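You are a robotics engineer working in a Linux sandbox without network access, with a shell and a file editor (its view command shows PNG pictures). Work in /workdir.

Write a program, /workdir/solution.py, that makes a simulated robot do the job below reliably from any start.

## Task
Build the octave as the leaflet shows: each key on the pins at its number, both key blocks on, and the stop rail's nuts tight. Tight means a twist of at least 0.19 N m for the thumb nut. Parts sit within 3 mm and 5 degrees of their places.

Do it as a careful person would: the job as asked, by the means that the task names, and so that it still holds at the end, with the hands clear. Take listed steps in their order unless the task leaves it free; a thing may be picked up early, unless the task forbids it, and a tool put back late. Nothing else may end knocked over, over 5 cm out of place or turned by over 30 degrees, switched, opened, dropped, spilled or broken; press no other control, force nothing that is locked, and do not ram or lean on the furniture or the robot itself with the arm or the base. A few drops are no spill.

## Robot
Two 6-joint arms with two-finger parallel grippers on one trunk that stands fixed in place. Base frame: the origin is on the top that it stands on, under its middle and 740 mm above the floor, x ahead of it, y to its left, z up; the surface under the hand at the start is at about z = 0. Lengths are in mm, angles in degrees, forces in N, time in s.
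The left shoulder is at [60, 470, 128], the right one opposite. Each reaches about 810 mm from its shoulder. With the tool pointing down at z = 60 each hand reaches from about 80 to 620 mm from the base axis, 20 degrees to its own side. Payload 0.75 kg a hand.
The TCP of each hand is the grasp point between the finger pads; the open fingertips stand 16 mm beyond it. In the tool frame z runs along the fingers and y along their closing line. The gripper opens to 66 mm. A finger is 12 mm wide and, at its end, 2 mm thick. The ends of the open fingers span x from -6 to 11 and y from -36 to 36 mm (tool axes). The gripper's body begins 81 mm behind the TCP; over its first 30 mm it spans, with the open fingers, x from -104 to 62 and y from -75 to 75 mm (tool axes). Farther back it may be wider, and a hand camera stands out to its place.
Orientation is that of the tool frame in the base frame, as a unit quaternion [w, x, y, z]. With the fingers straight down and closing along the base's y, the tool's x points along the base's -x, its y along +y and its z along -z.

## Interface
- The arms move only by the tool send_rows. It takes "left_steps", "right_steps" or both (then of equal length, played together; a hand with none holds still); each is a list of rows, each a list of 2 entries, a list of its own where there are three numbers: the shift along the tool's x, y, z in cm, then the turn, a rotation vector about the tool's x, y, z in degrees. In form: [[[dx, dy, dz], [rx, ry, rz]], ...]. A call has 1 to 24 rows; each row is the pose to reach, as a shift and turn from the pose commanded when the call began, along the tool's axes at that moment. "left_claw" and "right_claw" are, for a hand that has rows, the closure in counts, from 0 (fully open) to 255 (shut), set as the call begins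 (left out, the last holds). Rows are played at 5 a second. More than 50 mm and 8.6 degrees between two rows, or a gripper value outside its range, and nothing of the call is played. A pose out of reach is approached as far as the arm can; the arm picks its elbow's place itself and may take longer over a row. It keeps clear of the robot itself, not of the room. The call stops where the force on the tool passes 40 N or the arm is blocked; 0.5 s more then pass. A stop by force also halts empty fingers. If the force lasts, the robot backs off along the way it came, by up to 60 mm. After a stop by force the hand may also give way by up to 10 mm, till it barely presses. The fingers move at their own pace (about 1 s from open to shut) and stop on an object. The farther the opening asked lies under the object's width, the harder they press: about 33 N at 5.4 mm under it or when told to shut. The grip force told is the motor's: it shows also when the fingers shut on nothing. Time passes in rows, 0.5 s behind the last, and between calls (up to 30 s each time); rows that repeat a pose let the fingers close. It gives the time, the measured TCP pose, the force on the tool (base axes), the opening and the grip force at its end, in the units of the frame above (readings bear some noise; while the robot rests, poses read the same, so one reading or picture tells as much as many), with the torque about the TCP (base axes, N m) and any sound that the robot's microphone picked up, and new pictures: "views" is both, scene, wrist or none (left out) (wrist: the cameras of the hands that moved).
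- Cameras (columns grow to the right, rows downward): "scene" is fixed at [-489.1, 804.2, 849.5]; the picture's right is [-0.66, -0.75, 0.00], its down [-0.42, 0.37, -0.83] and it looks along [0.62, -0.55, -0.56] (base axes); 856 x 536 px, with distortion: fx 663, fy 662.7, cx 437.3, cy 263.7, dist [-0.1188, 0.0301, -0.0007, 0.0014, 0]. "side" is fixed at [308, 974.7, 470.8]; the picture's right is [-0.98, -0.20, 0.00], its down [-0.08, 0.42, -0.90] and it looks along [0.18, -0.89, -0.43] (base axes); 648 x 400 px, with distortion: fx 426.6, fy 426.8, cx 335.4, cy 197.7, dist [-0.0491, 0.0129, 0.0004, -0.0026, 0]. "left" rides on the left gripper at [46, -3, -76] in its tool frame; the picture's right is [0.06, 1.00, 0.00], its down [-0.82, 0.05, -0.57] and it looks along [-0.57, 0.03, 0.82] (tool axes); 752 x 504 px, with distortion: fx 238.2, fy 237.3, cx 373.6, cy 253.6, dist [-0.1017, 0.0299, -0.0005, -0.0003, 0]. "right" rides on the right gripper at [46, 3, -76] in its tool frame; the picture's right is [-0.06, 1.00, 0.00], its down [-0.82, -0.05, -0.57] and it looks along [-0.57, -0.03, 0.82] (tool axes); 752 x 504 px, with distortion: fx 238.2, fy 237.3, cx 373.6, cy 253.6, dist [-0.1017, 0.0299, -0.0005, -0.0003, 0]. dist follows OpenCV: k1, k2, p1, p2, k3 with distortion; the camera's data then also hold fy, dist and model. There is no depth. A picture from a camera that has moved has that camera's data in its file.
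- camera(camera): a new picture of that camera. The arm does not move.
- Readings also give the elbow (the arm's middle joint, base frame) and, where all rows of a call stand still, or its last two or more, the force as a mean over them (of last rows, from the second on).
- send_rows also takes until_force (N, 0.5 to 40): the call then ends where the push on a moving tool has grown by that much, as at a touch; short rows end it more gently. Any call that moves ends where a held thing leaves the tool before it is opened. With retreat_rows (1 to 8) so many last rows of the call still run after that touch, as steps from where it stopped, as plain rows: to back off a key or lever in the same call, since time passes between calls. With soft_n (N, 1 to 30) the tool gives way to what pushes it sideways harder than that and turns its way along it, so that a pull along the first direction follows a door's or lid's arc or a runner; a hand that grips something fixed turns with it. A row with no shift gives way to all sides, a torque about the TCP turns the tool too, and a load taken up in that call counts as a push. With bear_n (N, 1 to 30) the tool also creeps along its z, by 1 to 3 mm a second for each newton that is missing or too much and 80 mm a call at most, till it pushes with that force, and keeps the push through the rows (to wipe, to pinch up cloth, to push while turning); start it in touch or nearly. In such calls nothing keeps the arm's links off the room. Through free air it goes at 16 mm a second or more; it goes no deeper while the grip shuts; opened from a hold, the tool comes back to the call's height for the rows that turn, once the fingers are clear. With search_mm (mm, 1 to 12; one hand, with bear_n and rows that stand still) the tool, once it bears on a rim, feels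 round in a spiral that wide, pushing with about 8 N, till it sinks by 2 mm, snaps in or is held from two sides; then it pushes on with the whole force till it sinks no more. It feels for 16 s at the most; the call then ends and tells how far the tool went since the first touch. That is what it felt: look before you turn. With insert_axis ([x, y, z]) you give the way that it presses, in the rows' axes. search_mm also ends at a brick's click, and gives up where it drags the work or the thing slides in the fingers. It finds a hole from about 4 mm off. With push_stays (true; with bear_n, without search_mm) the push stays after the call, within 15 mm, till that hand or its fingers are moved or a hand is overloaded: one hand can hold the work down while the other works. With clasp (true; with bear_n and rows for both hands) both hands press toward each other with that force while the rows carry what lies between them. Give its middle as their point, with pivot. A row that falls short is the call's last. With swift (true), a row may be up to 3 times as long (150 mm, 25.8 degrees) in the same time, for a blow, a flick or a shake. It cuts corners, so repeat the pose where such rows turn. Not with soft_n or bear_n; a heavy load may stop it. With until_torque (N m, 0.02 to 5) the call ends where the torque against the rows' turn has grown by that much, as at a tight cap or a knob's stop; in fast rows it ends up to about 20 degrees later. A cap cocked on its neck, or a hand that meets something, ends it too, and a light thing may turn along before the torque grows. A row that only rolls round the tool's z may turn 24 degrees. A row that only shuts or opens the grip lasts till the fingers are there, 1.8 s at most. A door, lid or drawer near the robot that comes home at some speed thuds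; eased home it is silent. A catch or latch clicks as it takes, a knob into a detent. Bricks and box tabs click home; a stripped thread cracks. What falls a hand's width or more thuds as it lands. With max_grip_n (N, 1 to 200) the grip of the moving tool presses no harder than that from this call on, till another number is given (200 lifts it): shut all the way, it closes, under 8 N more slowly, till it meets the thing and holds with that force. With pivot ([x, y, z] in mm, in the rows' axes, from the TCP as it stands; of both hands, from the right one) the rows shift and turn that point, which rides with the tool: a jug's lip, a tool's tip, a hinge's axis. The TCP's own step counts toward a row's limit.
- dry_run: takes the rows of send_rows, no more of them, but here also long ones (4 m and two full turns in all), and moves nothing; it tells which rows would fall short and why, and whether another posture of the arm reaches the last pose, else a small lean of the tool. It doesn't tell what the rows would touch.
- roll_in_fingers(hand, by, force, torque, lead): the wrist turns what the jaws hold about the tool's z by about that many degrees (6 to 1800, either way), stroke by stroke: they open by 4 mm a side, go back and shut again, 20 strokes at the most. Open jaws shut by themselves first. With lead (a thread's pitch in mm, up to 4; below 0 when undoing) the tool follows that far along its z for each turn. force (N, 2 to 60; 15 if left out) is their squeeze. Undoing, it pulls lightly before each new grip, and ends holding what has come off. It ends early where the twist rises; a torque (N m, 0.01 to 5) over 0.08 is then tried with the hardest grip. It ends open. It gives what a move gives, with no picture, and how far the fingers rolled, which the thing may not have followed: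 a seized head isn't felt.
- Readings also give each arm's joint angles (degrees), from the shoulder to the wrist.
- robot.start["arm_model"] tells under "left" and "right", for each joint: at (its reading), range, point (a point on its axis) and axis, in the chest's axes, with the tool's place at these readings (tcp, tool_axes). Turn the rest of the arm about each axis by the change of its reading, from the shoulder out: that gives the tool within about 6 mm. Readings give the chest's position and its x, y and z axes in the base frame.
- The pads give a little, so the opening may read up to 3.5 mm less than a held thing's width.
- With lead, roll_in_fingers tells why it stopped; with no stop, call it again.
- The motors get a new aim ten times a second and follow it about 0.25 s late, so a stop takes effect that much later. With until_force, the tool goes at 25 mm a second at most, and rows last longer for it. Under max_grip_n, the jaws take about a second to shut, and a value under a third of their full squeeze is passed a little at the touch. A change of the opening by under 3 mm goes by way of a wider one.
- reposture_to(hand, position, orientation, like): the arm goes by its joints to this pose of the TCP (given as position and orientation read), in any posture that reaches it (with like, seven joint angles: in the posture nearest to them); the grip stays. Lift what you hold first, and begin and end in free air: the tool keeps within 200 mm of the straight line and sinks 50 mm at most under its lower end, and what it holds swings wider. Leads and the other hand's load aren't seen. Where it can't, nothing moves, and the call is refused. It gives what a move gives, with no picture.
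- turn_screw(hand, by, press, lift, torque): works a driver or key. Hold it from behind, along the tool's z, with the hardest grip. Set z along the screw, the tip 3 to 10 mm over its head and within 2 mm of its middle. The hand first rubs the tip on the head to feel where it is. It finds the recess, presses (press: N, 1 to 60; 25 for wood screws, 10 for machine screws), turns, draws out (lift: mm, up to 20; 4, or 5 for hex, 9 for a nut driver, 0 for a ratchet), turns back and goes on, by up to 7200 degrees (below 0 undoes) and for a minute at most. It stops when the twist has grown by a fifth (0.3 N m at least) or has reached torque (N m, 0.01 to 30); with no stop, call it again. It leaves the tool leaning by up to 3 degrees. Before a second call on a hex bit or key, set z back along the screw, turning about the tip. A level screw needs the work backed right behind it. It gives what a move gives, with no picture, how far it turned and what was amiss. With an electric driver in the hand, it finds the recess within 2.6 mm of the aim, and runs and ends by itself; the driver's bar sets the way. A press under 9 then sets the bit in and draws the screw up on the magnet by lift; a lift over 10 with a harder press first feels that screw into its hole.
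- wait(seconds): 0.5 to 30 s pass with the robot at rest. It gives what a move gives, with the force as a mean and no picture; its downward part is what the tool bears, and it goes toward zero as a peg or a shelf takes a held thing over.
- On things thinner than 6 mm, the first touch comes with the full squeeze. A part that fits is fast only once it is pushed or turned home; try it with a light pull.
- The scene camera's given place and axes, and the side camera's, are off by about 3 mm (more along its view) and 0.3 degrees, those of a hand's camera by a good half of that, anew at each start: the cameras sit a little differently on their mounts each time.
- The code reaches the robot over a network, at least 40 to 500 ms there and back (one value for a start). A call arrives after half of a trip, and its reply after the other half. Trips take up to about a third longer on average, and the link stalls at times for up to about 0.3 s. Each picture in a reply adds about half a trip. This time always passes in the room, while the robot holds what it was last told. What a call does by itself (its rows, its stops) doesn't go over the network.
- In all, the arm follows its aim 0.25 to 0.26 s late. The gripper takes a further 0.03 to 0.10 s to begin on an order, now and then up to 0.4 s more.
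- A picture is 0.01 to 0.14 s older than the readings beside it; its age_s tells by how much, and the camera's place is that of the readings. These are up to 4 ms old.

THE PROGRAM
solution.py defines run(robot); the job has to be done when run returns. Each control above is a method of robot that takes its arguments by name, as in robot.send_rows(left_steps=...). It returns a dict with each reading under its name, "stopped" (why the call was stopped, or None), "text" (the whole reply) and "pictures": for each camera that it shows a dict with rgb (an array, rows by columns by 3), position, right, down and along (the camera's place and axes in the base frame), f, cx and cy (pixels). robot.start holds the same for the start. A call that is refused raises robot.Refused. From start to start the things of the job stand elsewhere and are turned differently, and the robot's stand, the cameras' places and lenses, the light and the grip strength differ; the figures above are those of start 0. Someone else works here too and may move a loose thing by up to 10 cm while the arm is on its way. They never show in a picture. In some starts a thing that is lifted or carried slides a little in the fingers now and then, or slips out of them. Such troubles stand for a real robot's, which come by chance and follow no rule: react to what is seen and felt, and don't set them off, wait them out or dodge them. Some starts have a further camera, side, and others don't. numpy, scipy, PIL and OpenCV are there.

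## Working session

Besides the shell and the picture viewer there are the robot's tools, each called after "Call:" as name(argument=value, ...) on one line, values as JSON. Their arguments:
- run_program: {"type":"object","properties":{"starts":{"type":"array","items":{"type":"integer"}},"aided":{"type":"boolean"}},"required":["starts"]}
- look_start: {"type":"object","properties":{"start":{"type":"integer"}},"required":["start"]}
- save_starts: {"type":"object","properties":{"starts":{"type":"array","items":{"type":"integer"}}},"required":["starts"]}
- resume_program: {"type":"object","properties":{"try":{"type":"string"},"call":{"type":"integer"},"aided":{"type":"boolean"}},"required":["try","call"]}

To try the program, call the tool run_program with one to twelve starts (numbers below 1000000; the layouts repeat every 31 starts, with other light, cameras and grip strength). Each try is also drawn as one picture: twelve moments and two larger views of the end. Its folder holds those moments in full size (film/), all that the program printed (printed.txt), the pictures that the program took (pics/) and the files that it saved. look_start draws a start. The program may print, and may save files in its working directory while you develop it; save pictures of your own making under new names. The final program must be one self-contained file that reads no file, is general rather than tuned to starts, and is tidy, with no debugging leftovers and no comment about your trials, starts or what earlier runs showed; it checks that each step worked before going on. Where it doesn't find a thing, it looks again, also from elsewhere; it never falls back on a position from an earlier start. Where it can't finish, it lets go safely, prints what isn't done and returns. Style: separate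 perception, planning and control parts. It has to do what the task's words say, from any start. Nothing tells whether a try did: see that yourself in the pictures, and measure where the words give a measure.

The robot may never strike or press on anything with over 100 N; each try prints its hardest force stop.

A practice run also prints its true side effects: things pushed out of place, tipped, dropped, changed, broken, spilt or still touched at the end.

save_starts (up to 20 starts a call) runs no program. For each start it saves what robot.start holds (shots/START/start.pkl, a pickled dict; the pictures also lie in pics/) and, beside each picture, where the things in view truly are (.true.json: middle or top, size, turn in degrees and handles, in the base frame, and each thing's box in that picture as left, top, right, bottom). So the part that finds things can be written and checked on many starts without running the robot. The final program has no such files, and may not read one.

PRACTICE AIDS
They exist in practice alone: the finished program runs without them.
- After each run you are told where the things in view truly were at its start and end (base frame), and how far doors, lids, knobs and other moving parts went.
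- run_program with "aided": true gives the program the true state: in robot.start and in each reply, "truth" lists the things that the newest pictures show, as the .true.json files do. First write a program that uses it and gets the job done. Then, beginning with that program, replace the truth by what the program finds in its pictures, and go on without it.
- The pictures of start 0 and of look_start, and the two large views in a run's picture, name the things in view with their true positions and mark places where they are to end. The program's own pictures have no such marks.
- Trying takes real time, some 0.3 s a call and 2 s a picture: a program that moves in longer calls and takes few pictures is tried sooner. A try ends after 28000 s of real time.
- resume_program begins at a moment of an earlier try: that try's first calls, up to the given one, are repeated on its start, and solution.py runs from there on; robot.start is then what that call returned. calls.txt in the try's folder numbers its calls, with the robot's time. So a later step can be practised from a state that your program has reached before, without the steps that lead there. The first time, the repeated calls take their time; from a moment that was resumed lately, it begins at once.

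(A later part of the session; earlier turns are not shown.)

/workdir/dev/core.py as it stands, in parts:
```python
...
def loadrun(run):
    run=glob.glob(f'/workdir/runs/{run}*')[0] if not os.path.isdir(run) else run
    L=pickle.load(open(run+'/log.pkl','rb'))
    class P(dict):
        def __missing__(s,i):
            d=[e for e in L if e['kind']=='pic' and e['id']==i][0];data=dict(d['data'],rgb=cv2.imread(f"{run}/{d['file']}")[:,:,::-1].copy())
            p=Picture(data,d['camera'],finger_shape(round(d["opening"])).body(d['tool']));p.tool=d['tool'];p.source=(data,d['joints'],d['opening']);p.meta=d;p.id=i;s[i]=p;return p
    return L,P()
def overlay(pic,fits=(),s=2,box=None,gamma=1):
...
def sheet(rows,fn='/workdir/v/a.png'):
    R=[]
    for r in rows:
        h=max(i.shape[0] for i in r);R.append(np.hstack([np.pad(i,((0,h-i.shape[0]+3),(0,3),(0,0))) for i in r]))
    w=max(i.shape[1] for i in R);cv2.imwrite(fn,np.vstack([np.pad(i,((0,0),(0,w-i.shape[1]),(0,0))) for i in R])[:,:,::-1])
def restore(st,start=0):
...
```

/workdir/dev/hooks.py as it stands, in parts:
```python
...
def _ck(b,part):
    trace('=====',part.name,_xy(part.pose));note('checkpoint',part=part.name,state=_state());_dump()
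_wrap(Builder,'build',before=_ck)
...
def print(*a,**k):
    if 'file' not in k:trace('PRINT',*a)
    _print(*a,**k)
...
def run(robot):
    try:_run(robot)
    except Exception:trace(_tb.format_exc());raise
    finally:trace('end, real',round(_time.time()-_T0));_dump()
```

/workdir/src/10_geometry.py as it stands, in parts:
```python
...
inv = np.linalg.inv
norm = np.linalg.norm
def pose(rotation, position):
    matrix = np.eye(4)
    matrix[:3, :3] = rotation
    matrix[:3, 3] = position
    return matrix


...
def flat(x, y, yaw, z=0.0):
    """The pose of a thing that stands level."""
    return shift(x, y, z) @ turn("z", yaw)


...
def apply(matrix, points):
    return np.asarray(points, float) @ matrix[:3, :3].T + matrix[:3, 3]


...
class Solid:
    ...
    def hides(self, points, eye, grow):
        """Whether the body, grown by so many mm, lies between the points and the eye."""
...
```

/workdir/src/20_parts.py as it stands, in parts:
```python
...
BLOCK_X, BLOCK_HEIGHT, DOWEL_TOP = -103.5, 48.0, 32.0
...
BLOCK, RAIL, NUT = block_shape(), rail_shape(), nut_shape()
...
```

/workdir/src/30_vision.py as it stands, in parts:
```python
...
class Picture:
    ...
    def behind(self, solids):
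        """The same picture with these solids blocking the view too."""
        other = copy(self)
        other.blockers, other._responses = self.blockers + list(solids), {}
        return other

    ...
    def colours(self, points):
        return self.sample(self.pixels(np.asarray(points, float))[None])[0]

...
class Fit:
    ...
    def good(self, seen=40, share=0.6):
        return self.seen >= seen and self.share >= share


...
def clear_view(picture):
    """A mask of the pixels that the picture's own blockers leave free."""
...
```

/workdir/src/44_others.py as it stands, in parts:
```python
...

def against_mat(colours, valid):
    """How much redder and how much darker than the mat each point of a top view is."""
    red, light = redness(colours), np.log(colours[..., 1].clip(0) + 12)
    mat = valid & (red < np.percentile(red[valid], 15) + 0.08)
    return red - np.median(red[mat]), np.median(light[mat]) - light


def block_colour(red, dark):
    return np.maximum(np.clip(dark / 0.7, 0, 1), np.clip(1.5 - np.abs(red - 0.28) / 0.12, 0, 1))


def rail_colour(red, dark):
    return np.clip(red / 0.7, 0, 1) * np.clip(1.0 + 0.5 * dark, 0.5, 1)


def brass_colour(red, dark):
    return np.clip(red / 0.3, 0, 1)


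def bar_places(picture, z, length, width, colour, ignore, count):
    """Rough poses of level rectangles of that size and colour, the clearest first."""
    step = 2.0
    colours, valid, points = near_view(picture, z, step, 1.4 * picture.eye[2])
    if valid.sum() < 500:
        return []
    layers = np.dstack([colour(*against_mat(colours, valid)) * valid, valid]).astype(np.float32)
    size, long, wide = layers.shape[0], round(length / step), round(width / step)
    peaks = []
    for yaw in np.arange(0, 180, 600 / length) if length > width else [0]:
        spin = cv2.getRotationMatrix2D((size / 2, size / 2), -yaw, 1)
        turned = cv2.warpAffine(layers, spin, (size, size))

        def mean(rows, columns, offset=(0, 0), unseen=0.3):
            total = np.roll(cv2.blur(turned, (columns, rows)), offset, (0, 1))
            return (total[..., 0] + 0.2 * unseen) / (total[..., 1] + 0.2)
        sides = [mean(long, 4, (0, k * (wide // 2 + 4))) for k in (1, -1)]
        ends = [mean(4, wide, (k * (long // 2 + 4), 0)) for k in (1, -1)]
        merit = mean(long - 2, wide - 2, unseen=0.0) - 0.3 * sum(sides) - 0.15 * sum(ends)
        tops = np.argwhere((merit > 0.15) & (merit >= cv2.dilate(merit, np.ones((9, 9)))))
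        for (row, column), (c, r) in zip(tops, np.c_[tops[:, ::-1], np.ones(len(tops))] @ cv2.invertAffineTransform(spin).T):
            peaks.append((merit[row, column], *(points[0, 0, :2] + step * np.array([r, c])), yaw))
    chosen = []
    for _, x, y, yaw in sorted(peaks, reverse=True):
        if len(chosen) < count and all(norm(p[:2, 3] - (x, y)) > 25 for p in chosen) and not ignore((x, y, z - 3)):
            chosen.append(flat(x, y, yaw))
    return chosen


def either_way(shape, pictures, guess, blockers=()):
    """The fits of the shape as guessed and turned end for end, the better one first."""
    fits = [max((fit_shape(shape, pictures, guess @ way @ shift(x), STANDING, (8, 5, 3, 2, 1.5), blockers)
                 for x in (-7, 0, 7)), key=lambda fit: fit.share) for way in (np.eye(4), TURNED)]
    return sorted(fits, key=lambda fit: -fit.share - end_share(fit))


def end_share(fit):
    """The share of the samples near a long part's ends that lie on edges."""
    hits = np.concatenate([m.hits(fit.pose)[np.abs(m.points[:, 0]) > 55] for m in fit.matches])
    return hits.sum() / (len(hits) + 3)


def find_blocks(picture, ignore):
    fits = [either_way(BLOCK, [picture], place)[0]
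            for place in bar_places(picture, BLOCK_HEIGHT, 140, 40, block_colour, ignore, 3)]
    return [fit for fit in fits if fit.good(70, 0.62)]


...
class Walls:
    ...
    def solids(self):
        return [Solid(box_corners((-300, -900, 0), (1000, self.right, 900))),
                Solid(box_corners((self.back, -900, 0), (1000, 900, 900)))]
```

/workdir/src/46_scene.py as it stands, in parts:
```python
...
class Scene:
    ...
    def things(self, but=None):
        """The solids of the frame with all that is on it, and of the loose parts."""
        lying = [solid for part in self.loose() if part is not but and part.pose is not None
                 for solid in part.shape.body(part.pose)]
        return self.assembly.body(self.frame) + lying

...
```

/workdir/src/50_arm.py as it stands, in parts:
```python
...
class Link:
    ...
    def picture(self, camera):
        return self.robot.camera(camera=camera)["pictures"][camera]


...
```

View /workdir/v/a.png

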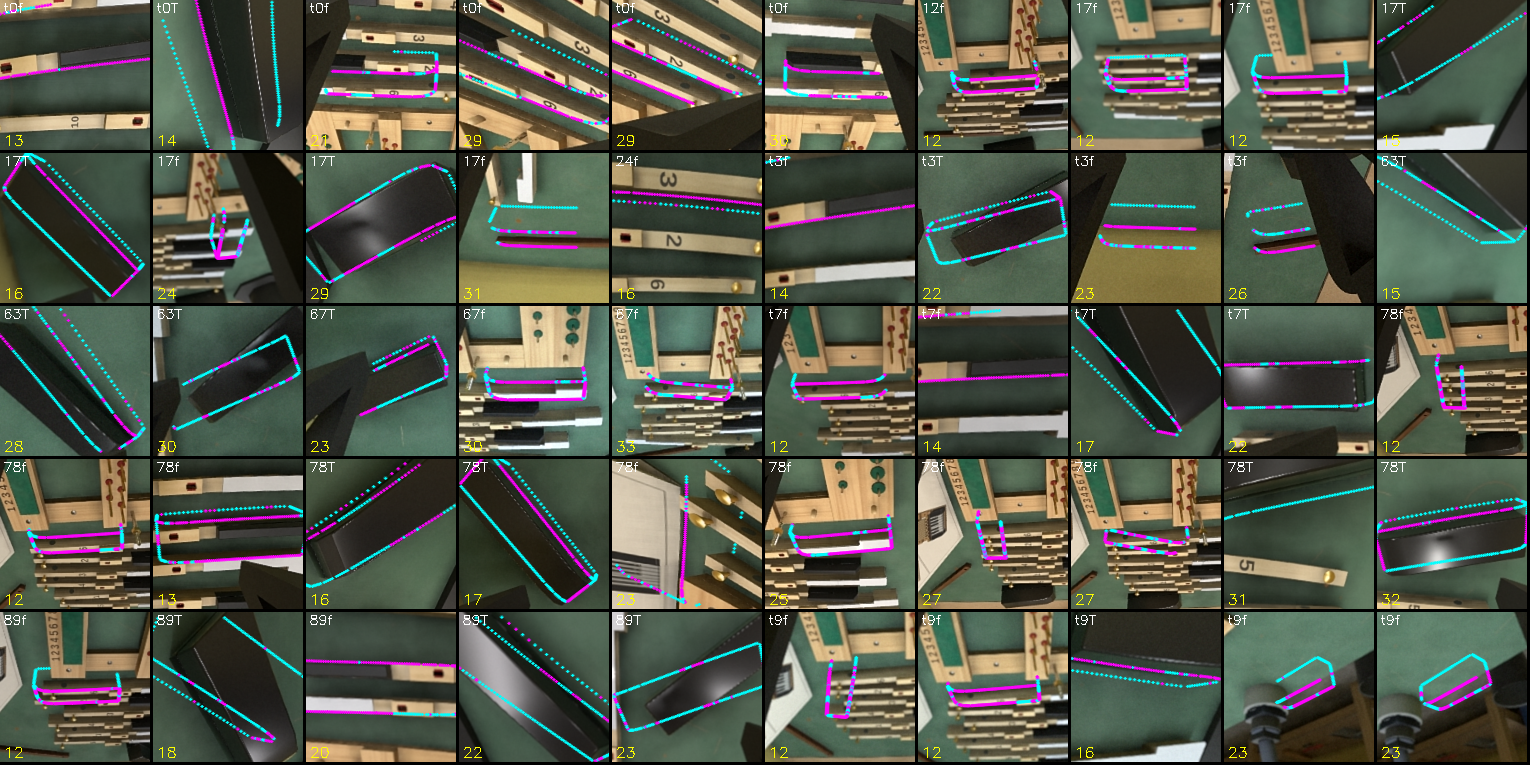

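```bash
cd /workdir; python3 - <<'E'
def sub(fn,a,b,n=1):
    s=open(fn).read();assert s.count(a)>=1,(fn,a);s=s.replace(a,b,n);open(fn,'w').write(s)
sub('src/44_others.py','''def find_blocks(picture, ignore):
    fits = [either_way(BLOCK, [picture], place)[0]
            for place in bar_places(picture, BLOCK_HEIGHT, 140, 40, block_colour, ignore, 3)]
    return [fit for fit in fits if fit.good(70, 0.62)]
''','''def block_silhouette(picture, guess):
    """The pose near the guess at which a block covers the dark patch there best, and how well (up to 1)."""
    clear = clear_view(picture)
    dark = block_colour(*against_mat(cv2.blur(picture.rgb, (3, 3)), clear))
    inside = np.array([(x, y, z) for x in range(-66, 67, 12) for y in (-15, 0, 15) for z in (4, 36 + min(8, x + 66))])
    ring = [(x, y) for x in range(-72, 73, 12) for y in (-26, 26)] + [(x, y) for x in (-80, 80) for y in range(-18, 19, 4)]
    outside = np.array([(x, y, z) for x, y in ring for z in (0, BLOCK_HEIGHT)], float)
    eye, solid = apply(inv(guess), picture.eye), BLOCK.solids[0]
    outside = outside[~solid.hides(2 * outside - eye, eye, 3.0)]
    poses = np.array([guess @ flat(x, y, yaw) for x in range(-40, 41, 4) for y in range(-27, 28, 3) for yaw in range(-12, 13, 4)])

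    def darkness(points, unseen):
        pixels = picture.pixels(points @ poses[:, :3, :3].transpose(0, 2, 1) + poses[:, None, :3, 3])
        column, row = np.moveaxis(np.clip(np.round(pixels), 0, np.array(clear.shape[::-1]) - 1).astype(int), -1, 0)
        return np.where(picture.inside(pixels) & clear[row, column], dark[row, column], unseen).mean(1)
    merit = darkness(inside, 0.6) - 0.6 * darkness(outside, 0.4)
    return poses[merit.argmax()], merit.max()


def find_blocks(picture, ignore):
    places = [block_silhouette(picture, place) for place in bar_places(picture, BLOCK_HEIGHT, 140, 40, block_colour, ignore, 3)]
    fits = [either_way(BLOCK, [picture], place)[0] for place, merit in places if merit > 0.5]
    return [fit for fit in fits if fit.good(70, 0.62)]
''')
E
cd dev; cat > c1.py <<'E'
from core import *
import sys
from multiprocessing import Pool
def one(run):
    crops=[]
    L,P=loadrun(run);pics=[e for e in L if e['kind']=='pic']
    T={}
    for e in pics:
        for t in e['truth'] or []:
            if 'block' in t['name']:T.setdefault(t['centre'][1]>0,t)
    ck=[i for i,e in enumerate(L) if e['kind']=='checkpoint'];end=ck[0] if ck else len(L)
    pics=[e for e in L[:end] if e['kind']=='pic'][12:]
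    out=[];fm=[]
    for e in pics:
        S,arms=restore(e['state'])
        for p in S.parts[12:14]:p.pose=None
        pic=P[e['id']]
        if pic.eye[2]<240:continue
        pb=pic.behind(S.things()+S.robot)
        for k,pl in enumerate(bar_places(pb,BLOCK_HEIGHT,140,40,block_colour,S._taken,3)):
            pl,m=block_silhouette(pb,pl)
            d=min([norm(pl[:2,3]-t['centre'][:2]) for t in T.values()]+[999])
            if d>40 and m<.45:continue
            f=either_way(BLOCK,[pb],pl)[0]
            d=min([norm(f.pose[:2,3]-t['centre'][:2]) for t in T.values()]+[999])
            out.append(f"{e['id']}:{'T%.0f'%d if d<40 else 'f'} {m:.2f} {f.seen}/{f.share:.2f}/{end_share(f):.2f}")
            if (d>40 and f.good(70,.6)) or (d<40 and not f.good(70,.75)):
                c=pic.pixels(apply(f.pose,(0,0,30)));x,y=int(np.clip(c[0]-100,0,550)),int(np.clip(c[1]-100,0,300))
                im=overlay(pic,[f],1,(x,y,x+200,y+200),.7);cv2.putText(im,run[-2:]+('T' if d<40 else 'f'),(3,12),0,.45,(255,255,255),1);crops.append(im)
    return run[-3:]+' '+' | '.join(out),crops
cv2.setNumThreads(1)
R=Pool(2).map(one,sorted(glob.glob('/workdir/runs/009_*')),1)
for r in R:print(r[0])
crops=sum([r[1] for r in R],[])
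sheet([crops[i:i+7] for i in range(0,min(len(crops),28),7)])
E
time OMP_NUM_THREADS=1 OPENBLAS_NUM_THREADS=1 python3 c1.py
```

```text
rt0 12:f 0.54 240/0.50/0.56 | 12:f 0.54 162/0.52/0.55 | 12:f 0.54 231/0.56/0.51 | 13:f 0.59 207/0.34/0.36 | 13:f 0.58 221/0.64/0.46 | 13:f 0.63 139/0.78/0.62 | 14:f 0.62 192/0.46/0.41 | 14:f 0.62 222/0.52/0.54 | 14:T3 0.67 161/0.87/0.92 | 15:f 0.57 240/0.24/0.18 | 15:f 0.56 195/0.27/0.26 | 15:T4 0.69 247/0.85/0.82 | 17:f 0.55 149/0.72/0.52 | 17:f 0.57 228/0.51/0.45 | 17:f 0.63 174/0.43/0.27 | 21:f 0.52 214/0.62/0.55 | 21:f 0.53 224/0.61/0.45 | 21:f 0.59 199/0.73/0.52 | 25:T2 0.87 212/0.97/0.94 | 25:T2 0.88 212/0.97/0.94 | 25:f 0.63 151/0.12/0.15 | 27:T3 0.85 239/0.96/0.92 | 27:f 0.48 101/0.68/0.52 | 27:T3 0.79 239/0.97/0.93 | 28:f 0.56 203/0.09/0.23 | 28:f 0.64 141/0.10/0.17 | 28:f 0.58 101/0.29/0.38 | 29:f 0.55 189/0.57/0.41 | 29:f 0.48 121/0.69/0.67 | 29:f 0.56 193/0.55/0.45 | 30:f 0.53 235/0.64/0.48 | 30:f 0.49 186/0.54/0.47 | 30:f 0.57 148/0.12/0.15
t12 12:f 0.54 205/0.75/0.50 | 12:f 0.59 161/0.42/0.65 | 12:f 0.49 203/0.63/0.69 | 15:T10 0.71 80/0.78/0.69 | 15:f 0.67 225/0.00/0.01 | 15:f 0.55 240/0.62/0.52 | 16:f 0.68 228/0.01/0.02 | 16:f 0.68 210/0.03/0.06 | 16:f 0.57 207/0.09/0.16 | 17:f 0.60 182/0.12/0.28 | 17:f 0.59 203/0.12/0.13 | 17:f 0.60 167/0.14/0.29 | 18:f 0.62 146/0.07/0.27 | 18:f 0.61 207/0.15/0.17 | 18:f 0.53 158/0.34/0.24 | 19:f 0.56 133/0.04/0.08 | 19:f 0.55 210/0.07/0.12 | 19:f 0.46 247/0.23/0.43 | 20:T3 0.90 207/0.76/0.76 | 20:f 0.56 102/0.05/0.06 | 20:T3 0.90 207/0.76/0.76
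t17 12:f 0.63 247/0.49/0.53 | 12:f 0.73 247/0.51/0.57 | 12:f 0.57 178/0.47/0.55 | 14:f 0.57 207/0.51/0.53 | 14:f 0.60 189/0.45/0.26 | 14:f 0.59 247/0.55/0.50 | 15:T1 0.60 104/0.38/0.43 | 15:f 0.56 167/0.40/0.38 | 15:f 0.67 161/0.03/0.05 | 16:f 0.54 188/0.16/0.15 | 16:f 0.58 198/0.19/0.21 | 16:T7 0.72 241/0.85/0.82 | 17:f 0.55 203/0.00/0.00 | 17:f 0.57 119/0.04/0.06 | 17:f 0.56 215/0.05/0.12 | 18:f 0.54 179/0.10/0.21 | 18:f 0.53 227/0.15/0.14 | 18:f 0.64 165/0.04/0.07 | 19:f 0.56 178/0.02/0.03 | 19:f 0.63 118/0.09/0.25 | 19:f 0.69 156/0.07/0.05 | 20:f 0.59 181/0.11/0.26 | 20:f 0.63 139/0.00/0.00 | 20:f 0.60 144/0.02/0.03 | 21:f 0.60 203/0.02/0.06 | 21:f 0.66 158/0.11/0.06 | 21:f 0.60 143/0.03/0.04 | 23:f 0.52 195/0.46/0.64 | 23:f 0.60 190/0.09/0.11 | 23:f 0.65 181/0.24/0.47 | 24:f 0.62 223/0.72/0.51 | 24:f 0.52 176/0.47/0.62 | 24:f 0.51 183/0.37/0.50 | 26:f 0.63 210/0.00/0.00 | 26:f 0.68 162/0.01/0.02 | 26:f 0.57 171/0.03/0.05 | 27:f 0.54 194/0.63/0.44 | 27:f 0.61 175/0.17/0.22 | 27:f 0.65 123/0.13/0.17 | 28:f 0.64 157/0.06/0.19 | 28:f 0.65 157/0.09/0.11 | 29:T10 0.81 187/0.83/0.67 | 29:T10 0.81 187/0.83/0.67 | 29:f 0.63 150/0.05/0.09 | 31:T11 0.78 190/0.88/0.74 | 33:f 0.57 195/0.07/0.13 | 33:f 0.55 152/0.11/0.20 | 33:f 0.54 204/0.23/0.17 | 34:f 0.63 116/0.04/0.08 | 34:f 0.55 219/0.12/0.17 | 34:f 0.65 199/0.14/0.07
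rt2 12:f 0.67 170/0.66/0.39 | 12:f 0.64 190/0.57/0.41 | 12:f 0.58 205/0.53/0.62 | 13:f 0.68 159/0.14/0.14 | 13:f 0.58 247/0.62/0.44 | 13:f 0.54 215/0.47/0.42 | 14:T11 0.82 208/0.46/0.38 | 14:f 0.65 158/0.12/0.23 | 14:f 0.55 176/0.20/0.27 | 16:f 0.54 168/0.40/0.32 | 16:f 0.48 217/0.27/0.33 | 16:f 0.72 187/0.41/0.24 | 17:f 0.61 178/0.04/0.08 | 17:f 0.65 193/0.06/0.08 | 17:f 0.53 159/0.16/0.14 | 18:f 0.64 142/0.10/0.27 | 18:T5 0.77 176/0.79/0.93 | 18:f 0.48 166/0.13/0.11
t24 12:f 0.55 185/0.53/0.47 | 12:f 0.57 218/0.51/0.57 | 12:f 0.56 246/0.58/0.55 | 13:f 0.68 229/0.02/0.07 | 13:f 0.60 158/0.06/0.07 | 13:f 0.58 247/0.61/0.48 | 14:T8 0.82 211/0.93/0.84 | 14:f 0.69 228/0.02/0.06 | 14:f 0.58 156/0.24/0.19 | 16:f 0.65 145/0.36/0.29 | 16:f 0.55 228/0.38/0.52 | 16:f 0.53 153/0.66/0.44 | 17:f 0.67 167/0.41/0.52 | 17:f 0.63 159/0.04/0.06 | 18:T10 0.70 138/0.90/0.84 | 18:f 0.63 200/0.04/0.05 | 18:f 0.57 211/0.10/0.16
rt3 12:f 0.51 168/0.46/0.54 | 12:f 0.59 163/0.65/0.45 | 12:f 0.61 211/0.52/0.49 | 14:f 0.61 220/0.64/0.51 | 14:f 0.60 232/0.63/0.49 | 14:f 0.53 122/0.71/0.49 | 16:T10 0.79 192/0.81/0.75 | 16:f 0.48 126/0.07/0.16 | 16:f 0.60 218/0.31/0.35 | 18:f 0.67 170/0.23/0.25 | 18:f 0.61 162/0.27/0.31 | 18:f 0.67 162/0.21/0.25 | 19:f 0.64 161/0.17/0.21 | 19:f 0.66 190/0.58/0.48 | 19:f 0.63 173/0.19/0.20 | 20:T4 0.88 247/0.96/0.90 | 20:f 0.64 158/0.15/0.22 | 20:f 0.52 171/0.22/0.27 | 22:T4 0.84 247/0.94/0.88 | 22:T4 0.75 247/0.90/0.83 | 23:f 0.56 207/0.16/0.16 | 23:f 0.63 203/0.19/0.32 | 23:f 0.49 189/0.49/0.39 | 24:f 0.61 115/0.23/0.29 | 24:f 0.53 208/0.24/0.28 | 24:f 0.54 214/0.24/0.22 | 25:f 0.64 155/0.30/0.27 | 25:f 0.62 166/0.20/0.24 | 25:f 0.66 124/0.27/0.43 | 26:f 0.48 156/0.25/0.19 | 27:f 0.56 172/0.18/0.16 | 27:f 0.56 240/0.18/0.24 | 27:f 0.52 70/0.53/0.57
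t63 12:f 0.53 177/0.62/0.68 | 12:f 0.65 193/0.64/0.54 | 12:f 0.53 131/0.47/0.59 | 13:f 0.66 134/0.69/0.52 | 13:f 0.64 157/0.04/0.07 | 13:f 0.64 247/0.42/0.40 | 15:T1 0.63 103/0.99/0.92 | 15:f 0.67 240/0.47/0.42 | 15:f 0.66 247/0.60/0.53 | 16:f 0.58 228/0.22/0.17 | 16:f 0.55 180/0.42/0.26 | 16:f 0.49 175/0.12/0.12 | 17:f 0.59 203/0.02/0.06 | 17:f 0.59 203/0.02/0.05 | 17:f 0.48 189/0.16/0.14 | 18:f 0.53 218/0.10/0.13 | 18:f 0.54 212/0.09/0.16 | 18:f 0.65 228/0.01/0.06 | 19:f 0.61 179/0.06/0.15 | 19:f 0.64 86/0.45/0.40 | 19:f 0.66 84/0.43/0.34 | 20:f 0.57 111/0.02/0.03 | 21:f 0.60 203/0.01/0.03 | 21:f 0.63 233/0.14/0.11 | 21:f 0.60 106/0.03/0.04 | 22:f 0.59 216/0.45/0.29 | 23:f 0.61 196/0.13/0.23 | 23:f 0.56 192/0.48/0.52 | 23:f 0.62 185/0.19/0.36 | 24:f 0.67 156/0.14/0.29 | 24:f 0.67 212/0.08/0.12 | 24:f 0.64 177/0.12/0.16 | 25:f 0.66 216/0.01/0.01 | 25:f 0.67 173/0.06/0.06 | 25:f 0.68 208/0.02/0.03 | 26:f 0.61 233/0.61/0.43 | 26:f 0.58 163/0.76/0.57 | 26:f 0.54 215/0.35/0.52 | 27:f 0.62 155/0.07/0.15 | 27:f 0.66 173/0.11/0.09 | 27:f 0.58 208/0.45/0.37 | 28:T13 0.85 213/0.98/0.92 | 28:T13 0.86 213/0.98/0.92 | 28:f 0.63 159/0.07/0.14 | 30:T12 0.82 190/0.85/0.74 | 30:T12 0.70 190/0.86/0.83 | 30:T11 0.57 175/0.65/0.38
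t67 12:f 0.57 107/0.69/0.56 | 12:f 0.52 178/0.47/0.51 | 12:f 0.53 154/0.62/0.53 | 15:f 0.64 147/0.54/0.39 | 15:f 0.47 247/0.63/0.41 | 15:f 0.57 175/0.19/0.20 | 20:T1 0.71 154/0.92/0.83 | 20:f 0.48 185/0.20/0.27 | 20:T1 0.71 154/0.92/0.83 | 23:f 0.56 190/0.22/0.30 | 23:f 0.49 169/0.32/0.28 | 23:T1 0.62 135/0.84/0.82 | 24:f 0.60 173/0.15/0.25 | 24:f 0.61 187/0.21/0.28 | 24:f 0.51 160/0.46/0.36 | 25:f 0.52 186/0.20/0.28 | 25:f 0.52 247/0.20/0.23 | 25:f 0.66 153/0.09/0.16 | 26:f 0.59 196/0.13/0.17 | 26:f 0.65 138/0.28/0.43 | 26:f 0.67 178/0.17/0.14 | 27:f 0.47 170/0.58/0.41 | 27:f 0.51 150/0.64/0.44 | 27:f 0.58 118/0.16/0.16 | 28:f 0.59 187/0.13/0.26 | 28:f 0.62 194/0.20/0.30 | 28:f 0.59 145/0.08/0.10 | 29:f 0.58 167/0.45/0.39 | 30:f 0.51 206/0.75/0.53 | 30:f 0.57 247/0.54/0.37 | 30:f 0.48 209/0.28/0.35 | 33:f 0.50 216/0.44/0.42 | 33:f 0.50 199/0.65/0.46 | 33:f 0.69 157/0.28/0.29 | 35:f 0.66 209/0.10/0.14 | 35:f 0.69 183/0.07/0.12 | 35:f 0.67 170/0.11/0.16 | 36:f 0.67 164/0.23/0.32 | 36:f 0.67 157/0.35/0.64 | 36:f 0.67 157/0.35/0.64 | 37:f 0.55 215/0.73/0.51 | 37:f 0.66 197/0.10/0.22 | 37:f 0.66 160/0.15/0.21 | 38:T0 0.87 195/0.90/0.80 | 38:T0 0.86 195/0.91/0.80 | 38:f 0.65 193/0.12/0.14
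rt7 12:f 0.46 201/0.50/0.49 | 12:f 0.55 179/0.50/0.51 | 12:f 0.62 212/0.54/0.59 | 14:f 0.63 238/0.62/0.41 | 14:f 0.55 125/0.67/0.38 | 14:f 0.59 155/0.41/0.47 | 17:T2 0.73 161/0.89/0.82 | 17:f 0.60 171/0.56/0.55 | 17:f 0.66 139/0.03/0.06 | 18:f 0.58 228/0.15/0.08 | 18:T2 0.69 125/1.00/0.91 | 18:f 0.50 167/0.45/0.22 | 20:f 0.65 125/0.04/0.10 | 20:f 0.66 139/0.06/0.10 | 20:f 0.66 132/0.05/0.09 | 21:f 0.63 150/0.05/0.17 | 21:f 0.51 215/0.71/0.53 | 21:f 0.54 247/0.66/0.43 | 22:T5 0.86 208/0.90/0.87 | 22:f 0.63 170/0.04/0.03 | 22:f 0.64 179/0.04/0.06
t78 12:f 0.65 165/0.72/0.77 | 12:f 0.67 215/0.61/0.60 | 12:f 0.52 191/0.61/0.56 | 13:f 0.59 247/0.65/0.52 | 13:f 0.56 215/0.69/0.34 | 13:f 0.54 185/0.18/0.24 | 16:T6 0.72 149/0.53/0.47 | 16:f 0.59 214/0.61/0.55 | 16:f 0.66 147/0.05/0.06 | 17:f 0.59 195/0.14/0.10 | 17:T3 0.76 247/0.92/0.89 | 17:f 0.51 191/0.23/0.15 | 18:f 0.59 203/0.02/0.05 | 18:f 0.58 207/0.04/0.09 | 18:f 0.49 233/0.19/0.16 | 19:f 0.53 214/0.11/0.17 | 19:f 0.54 229/0.13/0.12 | 19:f 0.65 155/0.04/0.08 | 20:f 0.58 154/0.04/0.05 | 20:f 0.64 122/0.15/0.29 | 20:f 0.68 133/0.11/0.18 | 21:f 0.47 218/0.41/0.33 | 21:f 0.58 203/0.18/0.11 | 21:f 0.60 163/0.07/0.12 | 22:f 0.66 203/0.03/0.10 | 22:f 0.66 108/0.33/0.37 | 22:f 0.60 133/0.04/0.09 | 23:f 0.55 113/0.20/0.31 | 25:f 0.62 195/0.13/0.18 | 25:f 0.65 183/0.17/0.31 | 25:f 0.57 199/0.52/0.53 | 27:f 0.58 224/0.59/0.50 | 27:f 0.61 165/0.70/0.71 | 27:f 0.59 197/0.65/0.70 | 29:f 0.64 212/0.00/0.00 | 29:f 0.68 164/0.03/0.04 | 29:f 0.56 190/0.09/0.10 | 30:f 0.53 156/0.43/0.38 | 30:f 0.68 163/0.12/0.18 | 30:f 0.68 172/0.14/0.43 | 31:f 0.64 156/0.01/0.04 | 31:f 0.64 168/0.02/0.04 | 31:T13 0.60 148/0.51/0.17 | 32:T1 0.84 247/0.76/0.82 | 32:f 0.63 169/0.01/0.03 | 32:f 0.54 188/0.11/0.13 | 33:T3 0.84 240/0.91/0.77 | 33:T3 0.85 240/0.91/0.77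 | 33:f 0.51 162/0.20/0.31
t89 12:f 0.62 247/0.54/0.38 | 12:f 0.61 228/0.27/0.24 | 12:f 0.58 217/0.70/0.46 | 17:f 0.60 228/0.02/0.04 | 17:f 0.59 200/0.01/0.04 | 17:f 0.67 168/0.03/0.04 | 18:T2 0.85 185/0.87/0.79 | 18:f 0.68 219/0.01/0.01 | 18:T14 0.77 218/0.27/0.37 | 20:f 0.67 190/0.54/0.46 | 20:f 0.57 170/0.74/0.59 | 20:f 0.62 175/0.17/0.26 | 21:f 0.66 208/0.01/0.01 | 21:f 0.64 228/0.02/0.05 | 21:f 0.57 235/0.12/0.15 | 22:T5 0.75 172/0.71/0.88 | 22:f 0.68 214/0.00/0.00 | 22:f 0.61 171/0.02/0.03 | 23:T5 0.84 190/0.88/0.85 | 23:f 0.46 107/0.43/0.35 | 23:T5 0.71 190/0.88/0.85
rt9 12:f 0.54 240/0.46/0.58 | 12:f 0.46 222/0.64/0.55 | 12:f 0.52 84/0.68/0.26 | 15:f 0.63 247/0.46/0.49 | 15:f 0.55 215/0.58/0.55 | 15:f 0.61 247/0.45/0.46 | 16:T10 0.68 132/0.81/0.70 | 16:f 0.62 247/0.39/0.39 | 16:f 0.63 116/0.08/0.15 | 17:f 0.58 228/0.29/0.22 | 17:f 0.54 178/0.38/0.20 | 17:f 0.50 152/0.25/0.38 | 18:f 0.60 207/0.05/0.08 | 18:f 0.59 195/0.10/0.12 | 18:f 0.52 161/0.36/0.24 | 19:f 0.53 247/0.13/0.13 | 19:f 0.53 208/0.13/0.13 | 19:f 0.62 163/0.06/0.08 | 20:f 0.64 130/0.22/0.47 | 20:f 0.62 181/0.09/0.14 | 20:f 0.66 132/0.23/0.39 | 21:f 0.53 161/0.54/0.55 | 21:f 0.52 109/0.02/0.04 | 21:f 0.57 112/0.08/0.16 | 22:f 0.60 187/0.09/0.14 | 22:f 0.65 200/0.17/0.27 | 22:f 0.58 225/0.17/0.31 | 23:f 0.54 228/0.50/0.39
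real	2m21.907s
user	4m26.859s
sys	0m4.243s
```

View /workdir/v/a.png

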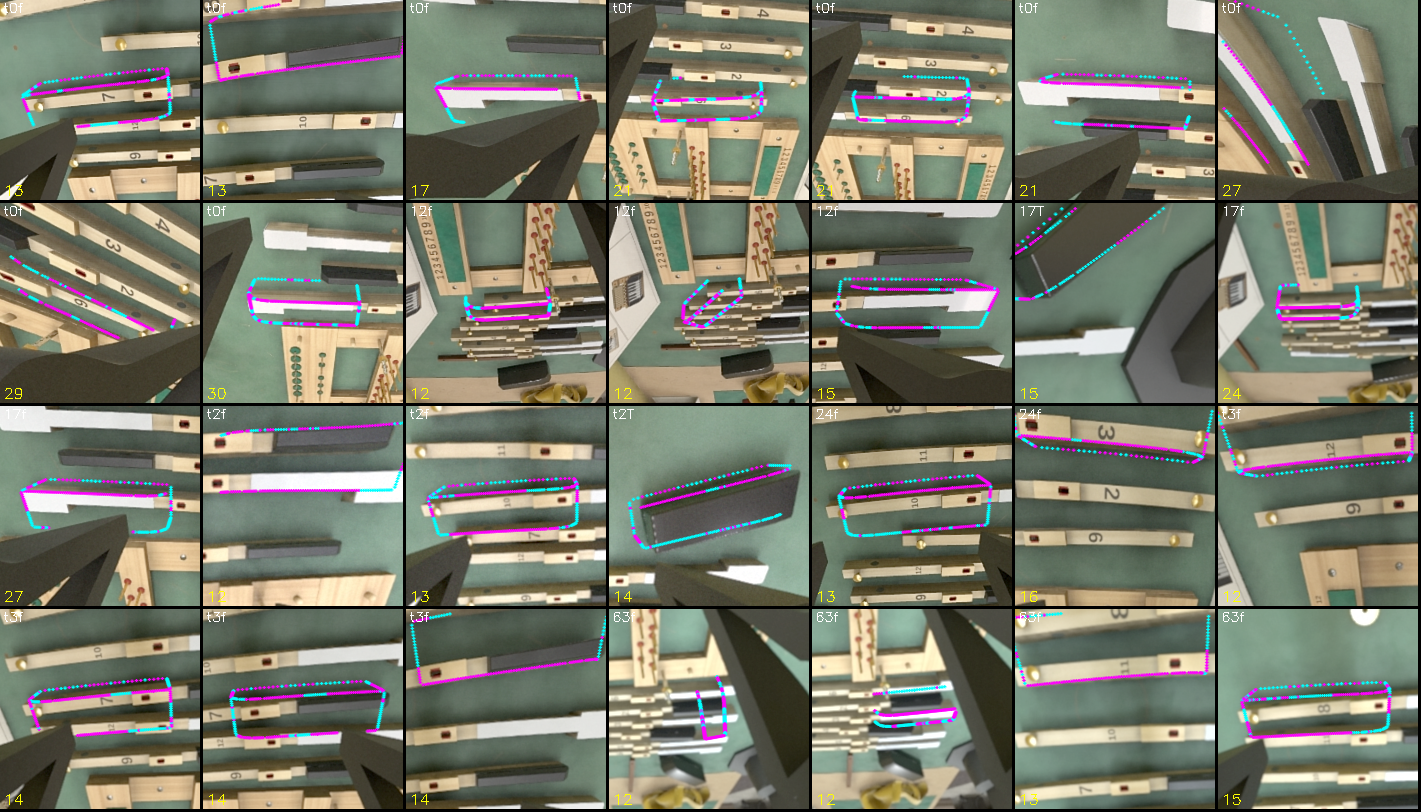

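```bash
cd /workdir/dev; cat > c2.py <<'E'
from core import *
rows=[]
for run,i in(('009_start12',16),('009_start2',13)):
    L,P=loadrun(run);pic=P[i];S,arms=restore(pic.meta['state']);pb=pic.behind(S.things()+S.robot)
    clear=clear_view(pb);dark=block_colour(*against_mat(cv2.blur(pic.rgb,(3,3)),clear))
    pls=[block_silhouette(pb,pl) for pl in bar_places(pb,BLOCK_HEIGHT,140,40,block_colour,S._taken,3)]
    print([(p[:2,3],round(m,2)) for p,m in pls])
    rows.append([overlay(pic,[(BLOCK,p) for p,m in pls],1),np.dstack([dark*255,dark*255,np.where(clear,dark*255,128)]).astype(np.uint8)])
sheet(rows)
E
python3 c2.py
```

```text
[(array([ 798.75, -397.04]), np.float32(0.68)), (array([ 780.37, -457.73]), np.float32(0.68)), (array([ 737.75, -457.04]), np.float32(0.57))]
[(array([ 789.09, -248.44]), np.float32(0.68)), (array([ 767.08, -327.47]), np.float32(0.6)), (array([ 426.27, -297.11]), np.float32(0.58))]
```

View /workdir/v/a.png

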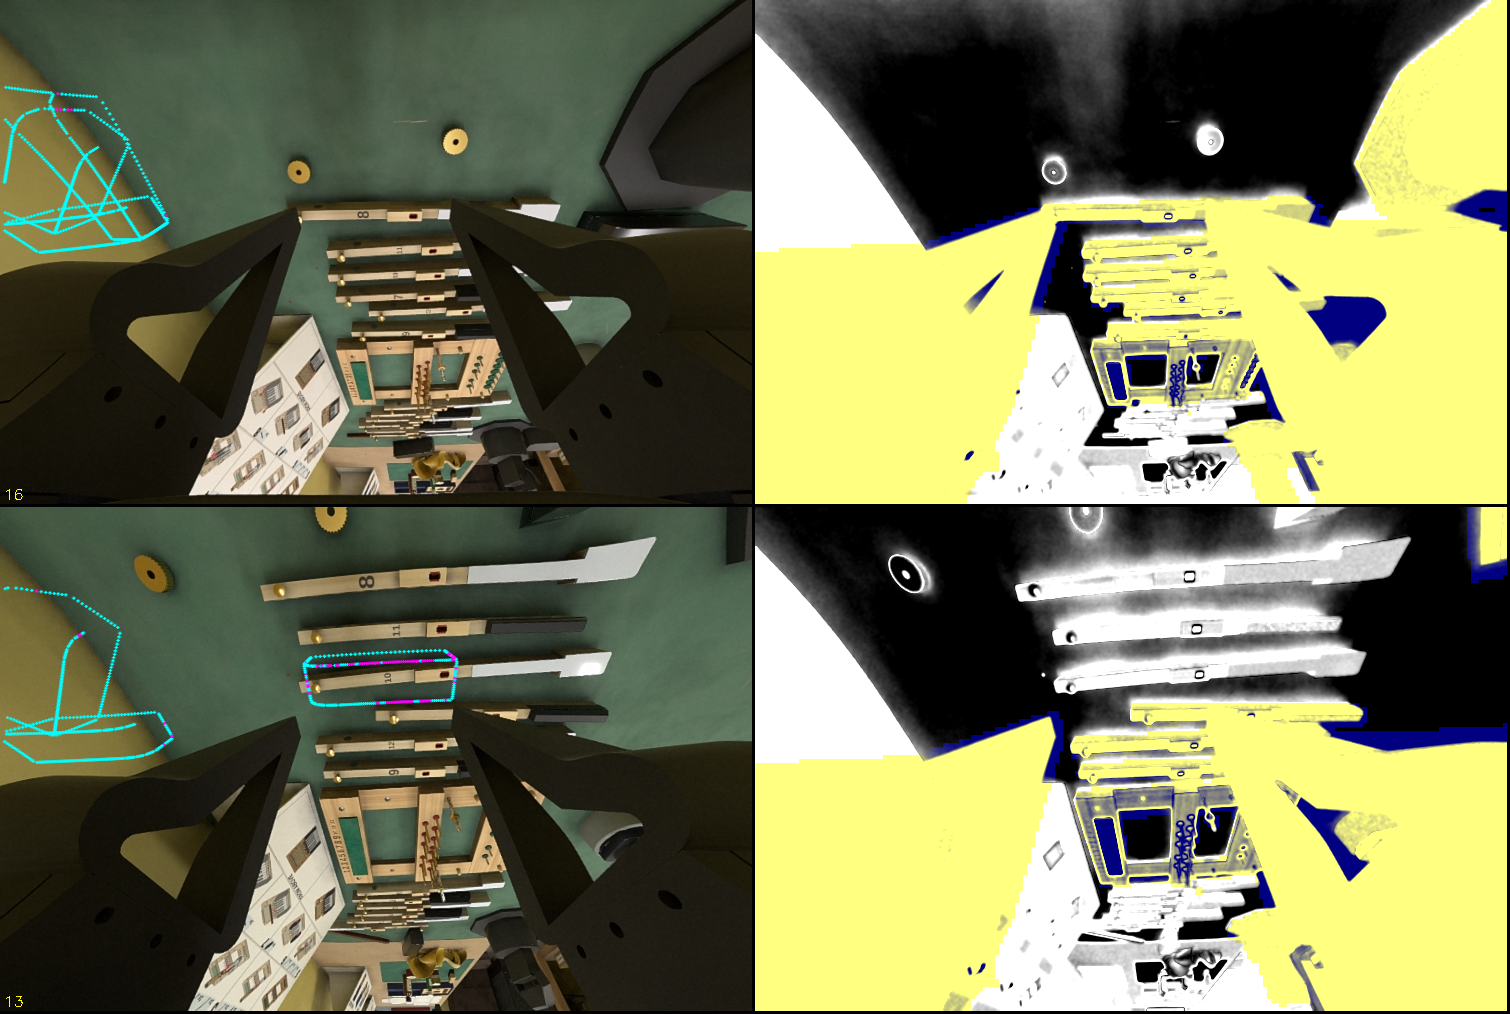

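```bash
cd /workdir; python3 - <<'E'
def sub(fn,a,b,n=1):
    s=open(fn).read();assert s.count(a)>=1,(fn,a);s=s.replace(a,b,n);open(fn,'w').write(s)
f='src/44_others.py'
s=open(f).read();i=s.index('def against_mat');j=s.index('def bar_places')
s=s[:i]+'''def against_mat(colours, valid):
    """How much redder, bluer and darker than the mat each point of a view is."""
    red, green, blue = np.moveaxis(np.log(colours.clip(0) + 12), -1, 0)
    layers = red - green, blue - green, -green
    mat = valid & (layers[0] < np.percentile(layers[0][valid], 15) + 0.08)
    return [layer - np.median(layer[mat]) for layer in layers]


def block_colour(red, blue, dark):
    """Black, or the grey of a sheen on black."""
    grey = np.minimum(np.minimum(1.5 - np.abs(red - 0.28) / 0.12, blue / 0.06), (dark + 0.8) / 0.4)
    return np.clip(np.maximum(dark / 0.7, grey), 0, 1)


def rail_colour(red, blue, dark):
    return np.clip(red / 0.7, 0, 1) * np.clip(1.0 + 0.5 * dark, 0.5, 1)


def brass_colour(red, blue, dark):
    return np.clip(red / 0.3, 0, 1)


'''+s[j:]
open(f,'w').write(s)
s=open('dev/c1.py').read()
s=s.replace("if d>40 and m<.45:continue","if d>40 and m<.45:continue").replace("            out.append(","            if d<40 or f.good(70,.55):out.append(")
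open('dev/c1.py','w').write(s)
E
cd dev; time OMP_NUM_THREADS=1 OPENBLAS_NUM_THREADS=1 python3 c1.py | sed -e 's/0\././g' | cut -c1-420
```

```text
rt0 12:f .48 183/.62/.55 | 12:f .49 214/.73/.55 | 13:f .55 142/.65/.49 | 13:f .56 225/.62/.45 | 14:T3 .67 161/.87/.92 | 14:T15 .64 189/.21/.33 | 14:T25 .67 166/.72/.47 | 15:T4 .68 247/.83/.68 | 15:T3 .68 247/.84/.77 | 21:T34 .50 59/.29/.24 | 21:T4 .50 51/.88/.80 | 25:T2 .87 212/.97/.94 | 25:T2 .88 212/.97/.94 | 25:T7 .54 204/.13/.15 | 27:T3 .85 239/.96/.92 | 27:T3 .78 239/.96/.93 | 27:T3 .79 239/.97/.93
t12 12:f .47 145/.65/.59 | 12:f .48 146/.65/.57 | 15:T10 .71 80/.78/.69 | 15:T5 .55 59/.72/.78 | 16:T27 .46 81/.60/.42 | 16:T10 .46 53/.26/.36 | 16:f .49 208/.65/.49 | 20:T3 .90 207/.76/.76 | 20:T3 .90 207/.77/.78
t17 15:T1 .60 104/.38/.43 | 16:T7 .73 241/.85/.82 | 16:T7 .72 241/.85/.82 | 20:T26 .61 138/.28/.52 | 23:f .77 247/.62/.51 | 29:T10 .81 187/.83/.67 | 29:T10 .81 187/.83/.67 | 31:T11 .78 190/.88/.74
rt2 12:f .49 154/.58/.66 | 13:f .50 229/.61/.53 | 14:T11 .82 208/.46/.38 | 14:T14 .64 183/.33/.38 | 14:T18 .65 203/.30/.38 | 18:T5 .75 176/.80/.93 | 18:T5 .77 176/.79/.93 | 18:T9 .56 151/.27/.23
t24 12:f .50 165/.61/.62 | 13:f .50 167/.70/.45 | 13:f .50 167/.67/.47 | 14:T8 .81 211/.93/.84 | 18:T10 .70 138/.90/.84 | 18:T26 .60 163/.18/.28 | 18:T17 .62 153/.63/.27
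rt3 14:f .53 232/.63/.49 | 14:f .53 232/.63/.49 | 16:T10 .79 192/.81/.75 | 18:f .48 167/.55/.50 | 18:f .59 190/.61/.54 | 19:f .47 170/.68/.52 | 19:f .46 170/.68/.52 | 20:T4 .88 247/.96/.90 | 20:T8 .66 243/.32/.33 | 22:T4 .85 247/.90/.83 | 27:T36 .52 89/.33/.29
t63 12:f .66 172/.72/.60 | 12:f .68 179/.78/.62 | 13:f .56 246/.59/.45 | 15:T1 .63 103/.99/.92 | 15:T38 .57 118/.13/.08 | 15:f .49 208/.62/.45 | 16:T21 .63 139/.18/.34 | 16:T10 .58 108/.82/.36 | 16:f .51 170/.66/.72 | 17:f .55 99/.77/.67 | 25:f .59 190/.57/.53 | 26:f .53 190/.56/.38 | 26:f .48 245/.69/.51 | 27:T13 .49 47/.77/.55 | 27:f .54 190/.58/.51 | 28:T13 .85 213/.98/.92 | 28:T13 .86 213/.98/.92 | 28:T13 .85 213
t67 12:f .46 240/.57/.48 | 12:f .50 192/.72/.60 | 20:T1 .71 154/.92/.83 | 20:T1 .71 154/.92/.83 | 20:T12 .62 197/.25/.26 | 23:T1 .62 135/.84/.82 | 23:T1 .62 136/.50/.61 | 23:T40 .51 156/.33/.36 | 30:f .63 179/.64/.49 | 33:f .48 172/.56/.32 | 33:f .47 225/.63/.52 | 33:f .52 190/.62/.46 | 35:T38 .49 89/.23/.17 | 36:f .50 247/.59/.51 | 36:f .47 170/.65/.66 | 36:f .48 247/.57/.39 | 37:f .49 226/.55/.43 | 38:T0 .87 195/.9
rt7 12:f .56 194/.74/.53 | 14:f .51 128/.77/.65 | 14:f .49 154/.58/.42 | 17:T2 .72 161/.89/.82 | 17:T25 .50 187/.11/.18 | 17:T28 .59 126/.17/.19 | 18:T2 .70 125/1.00/.91 | 22:T5 .86 208/.90/.87 | 22:T12 .67 209/.32/.38
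t78 12:f .54 179/.79/.60 | 13:f .53 215/.69/.34 | 16:T6 .72 149/.53/.47 | 16:T4 .63 139/.65/.85 | 17:T3 .75 247/.92/.89 | 17:T25 .61 211/.19/.27 | 19:f .46 94/.66/.81 | 21:T36 .59 158/.28/.34 | 25:f .68 179/.74/.66 | 29:f .46 233/.60/.34 | 29:f .50 206/.77/.57 | 30:f .51 190/.62/.58 | 31:T13 .60 148/.51/.17 | 31:T9 .57 149/.32/.33 | 32:T1 .83 247/.77/.83 | 33:T3 .84 240/.91/.77 | 33:T3 .85 240/.91/.77
t89 12:f .45 223/.64/.59 | 17:f .54 167/.60/.48 | 18:T2 .85 185/.87/.77 | 18:T14 .77 222/.24/.31 | 18:T2 .75 185/.88/.83 | 21:f .45 190/.65/.52 | 22:T5 .70 172/.71/.88 | 22:T14 .65 142/.34/.54 | 22:T6 .57 184/.24/.38 | 23:T5 .84 190/.88/.85 | 23:T5 .71 190/.88/.85
rt9 12:f .52 247/.55/.44 | 16:T10 .68 132/.81/.70 | 16:T10 .68 132/.84/.79 | 16:T14 .59 132/.62/.43 | 17:T13 .63 219/.32/.33 | 17:T30 .57 195/.16/.25 | 17:T11 .62 205/.90/.85
real	2m13.558s
user	4m13.193s
sys	0m4.322s
```

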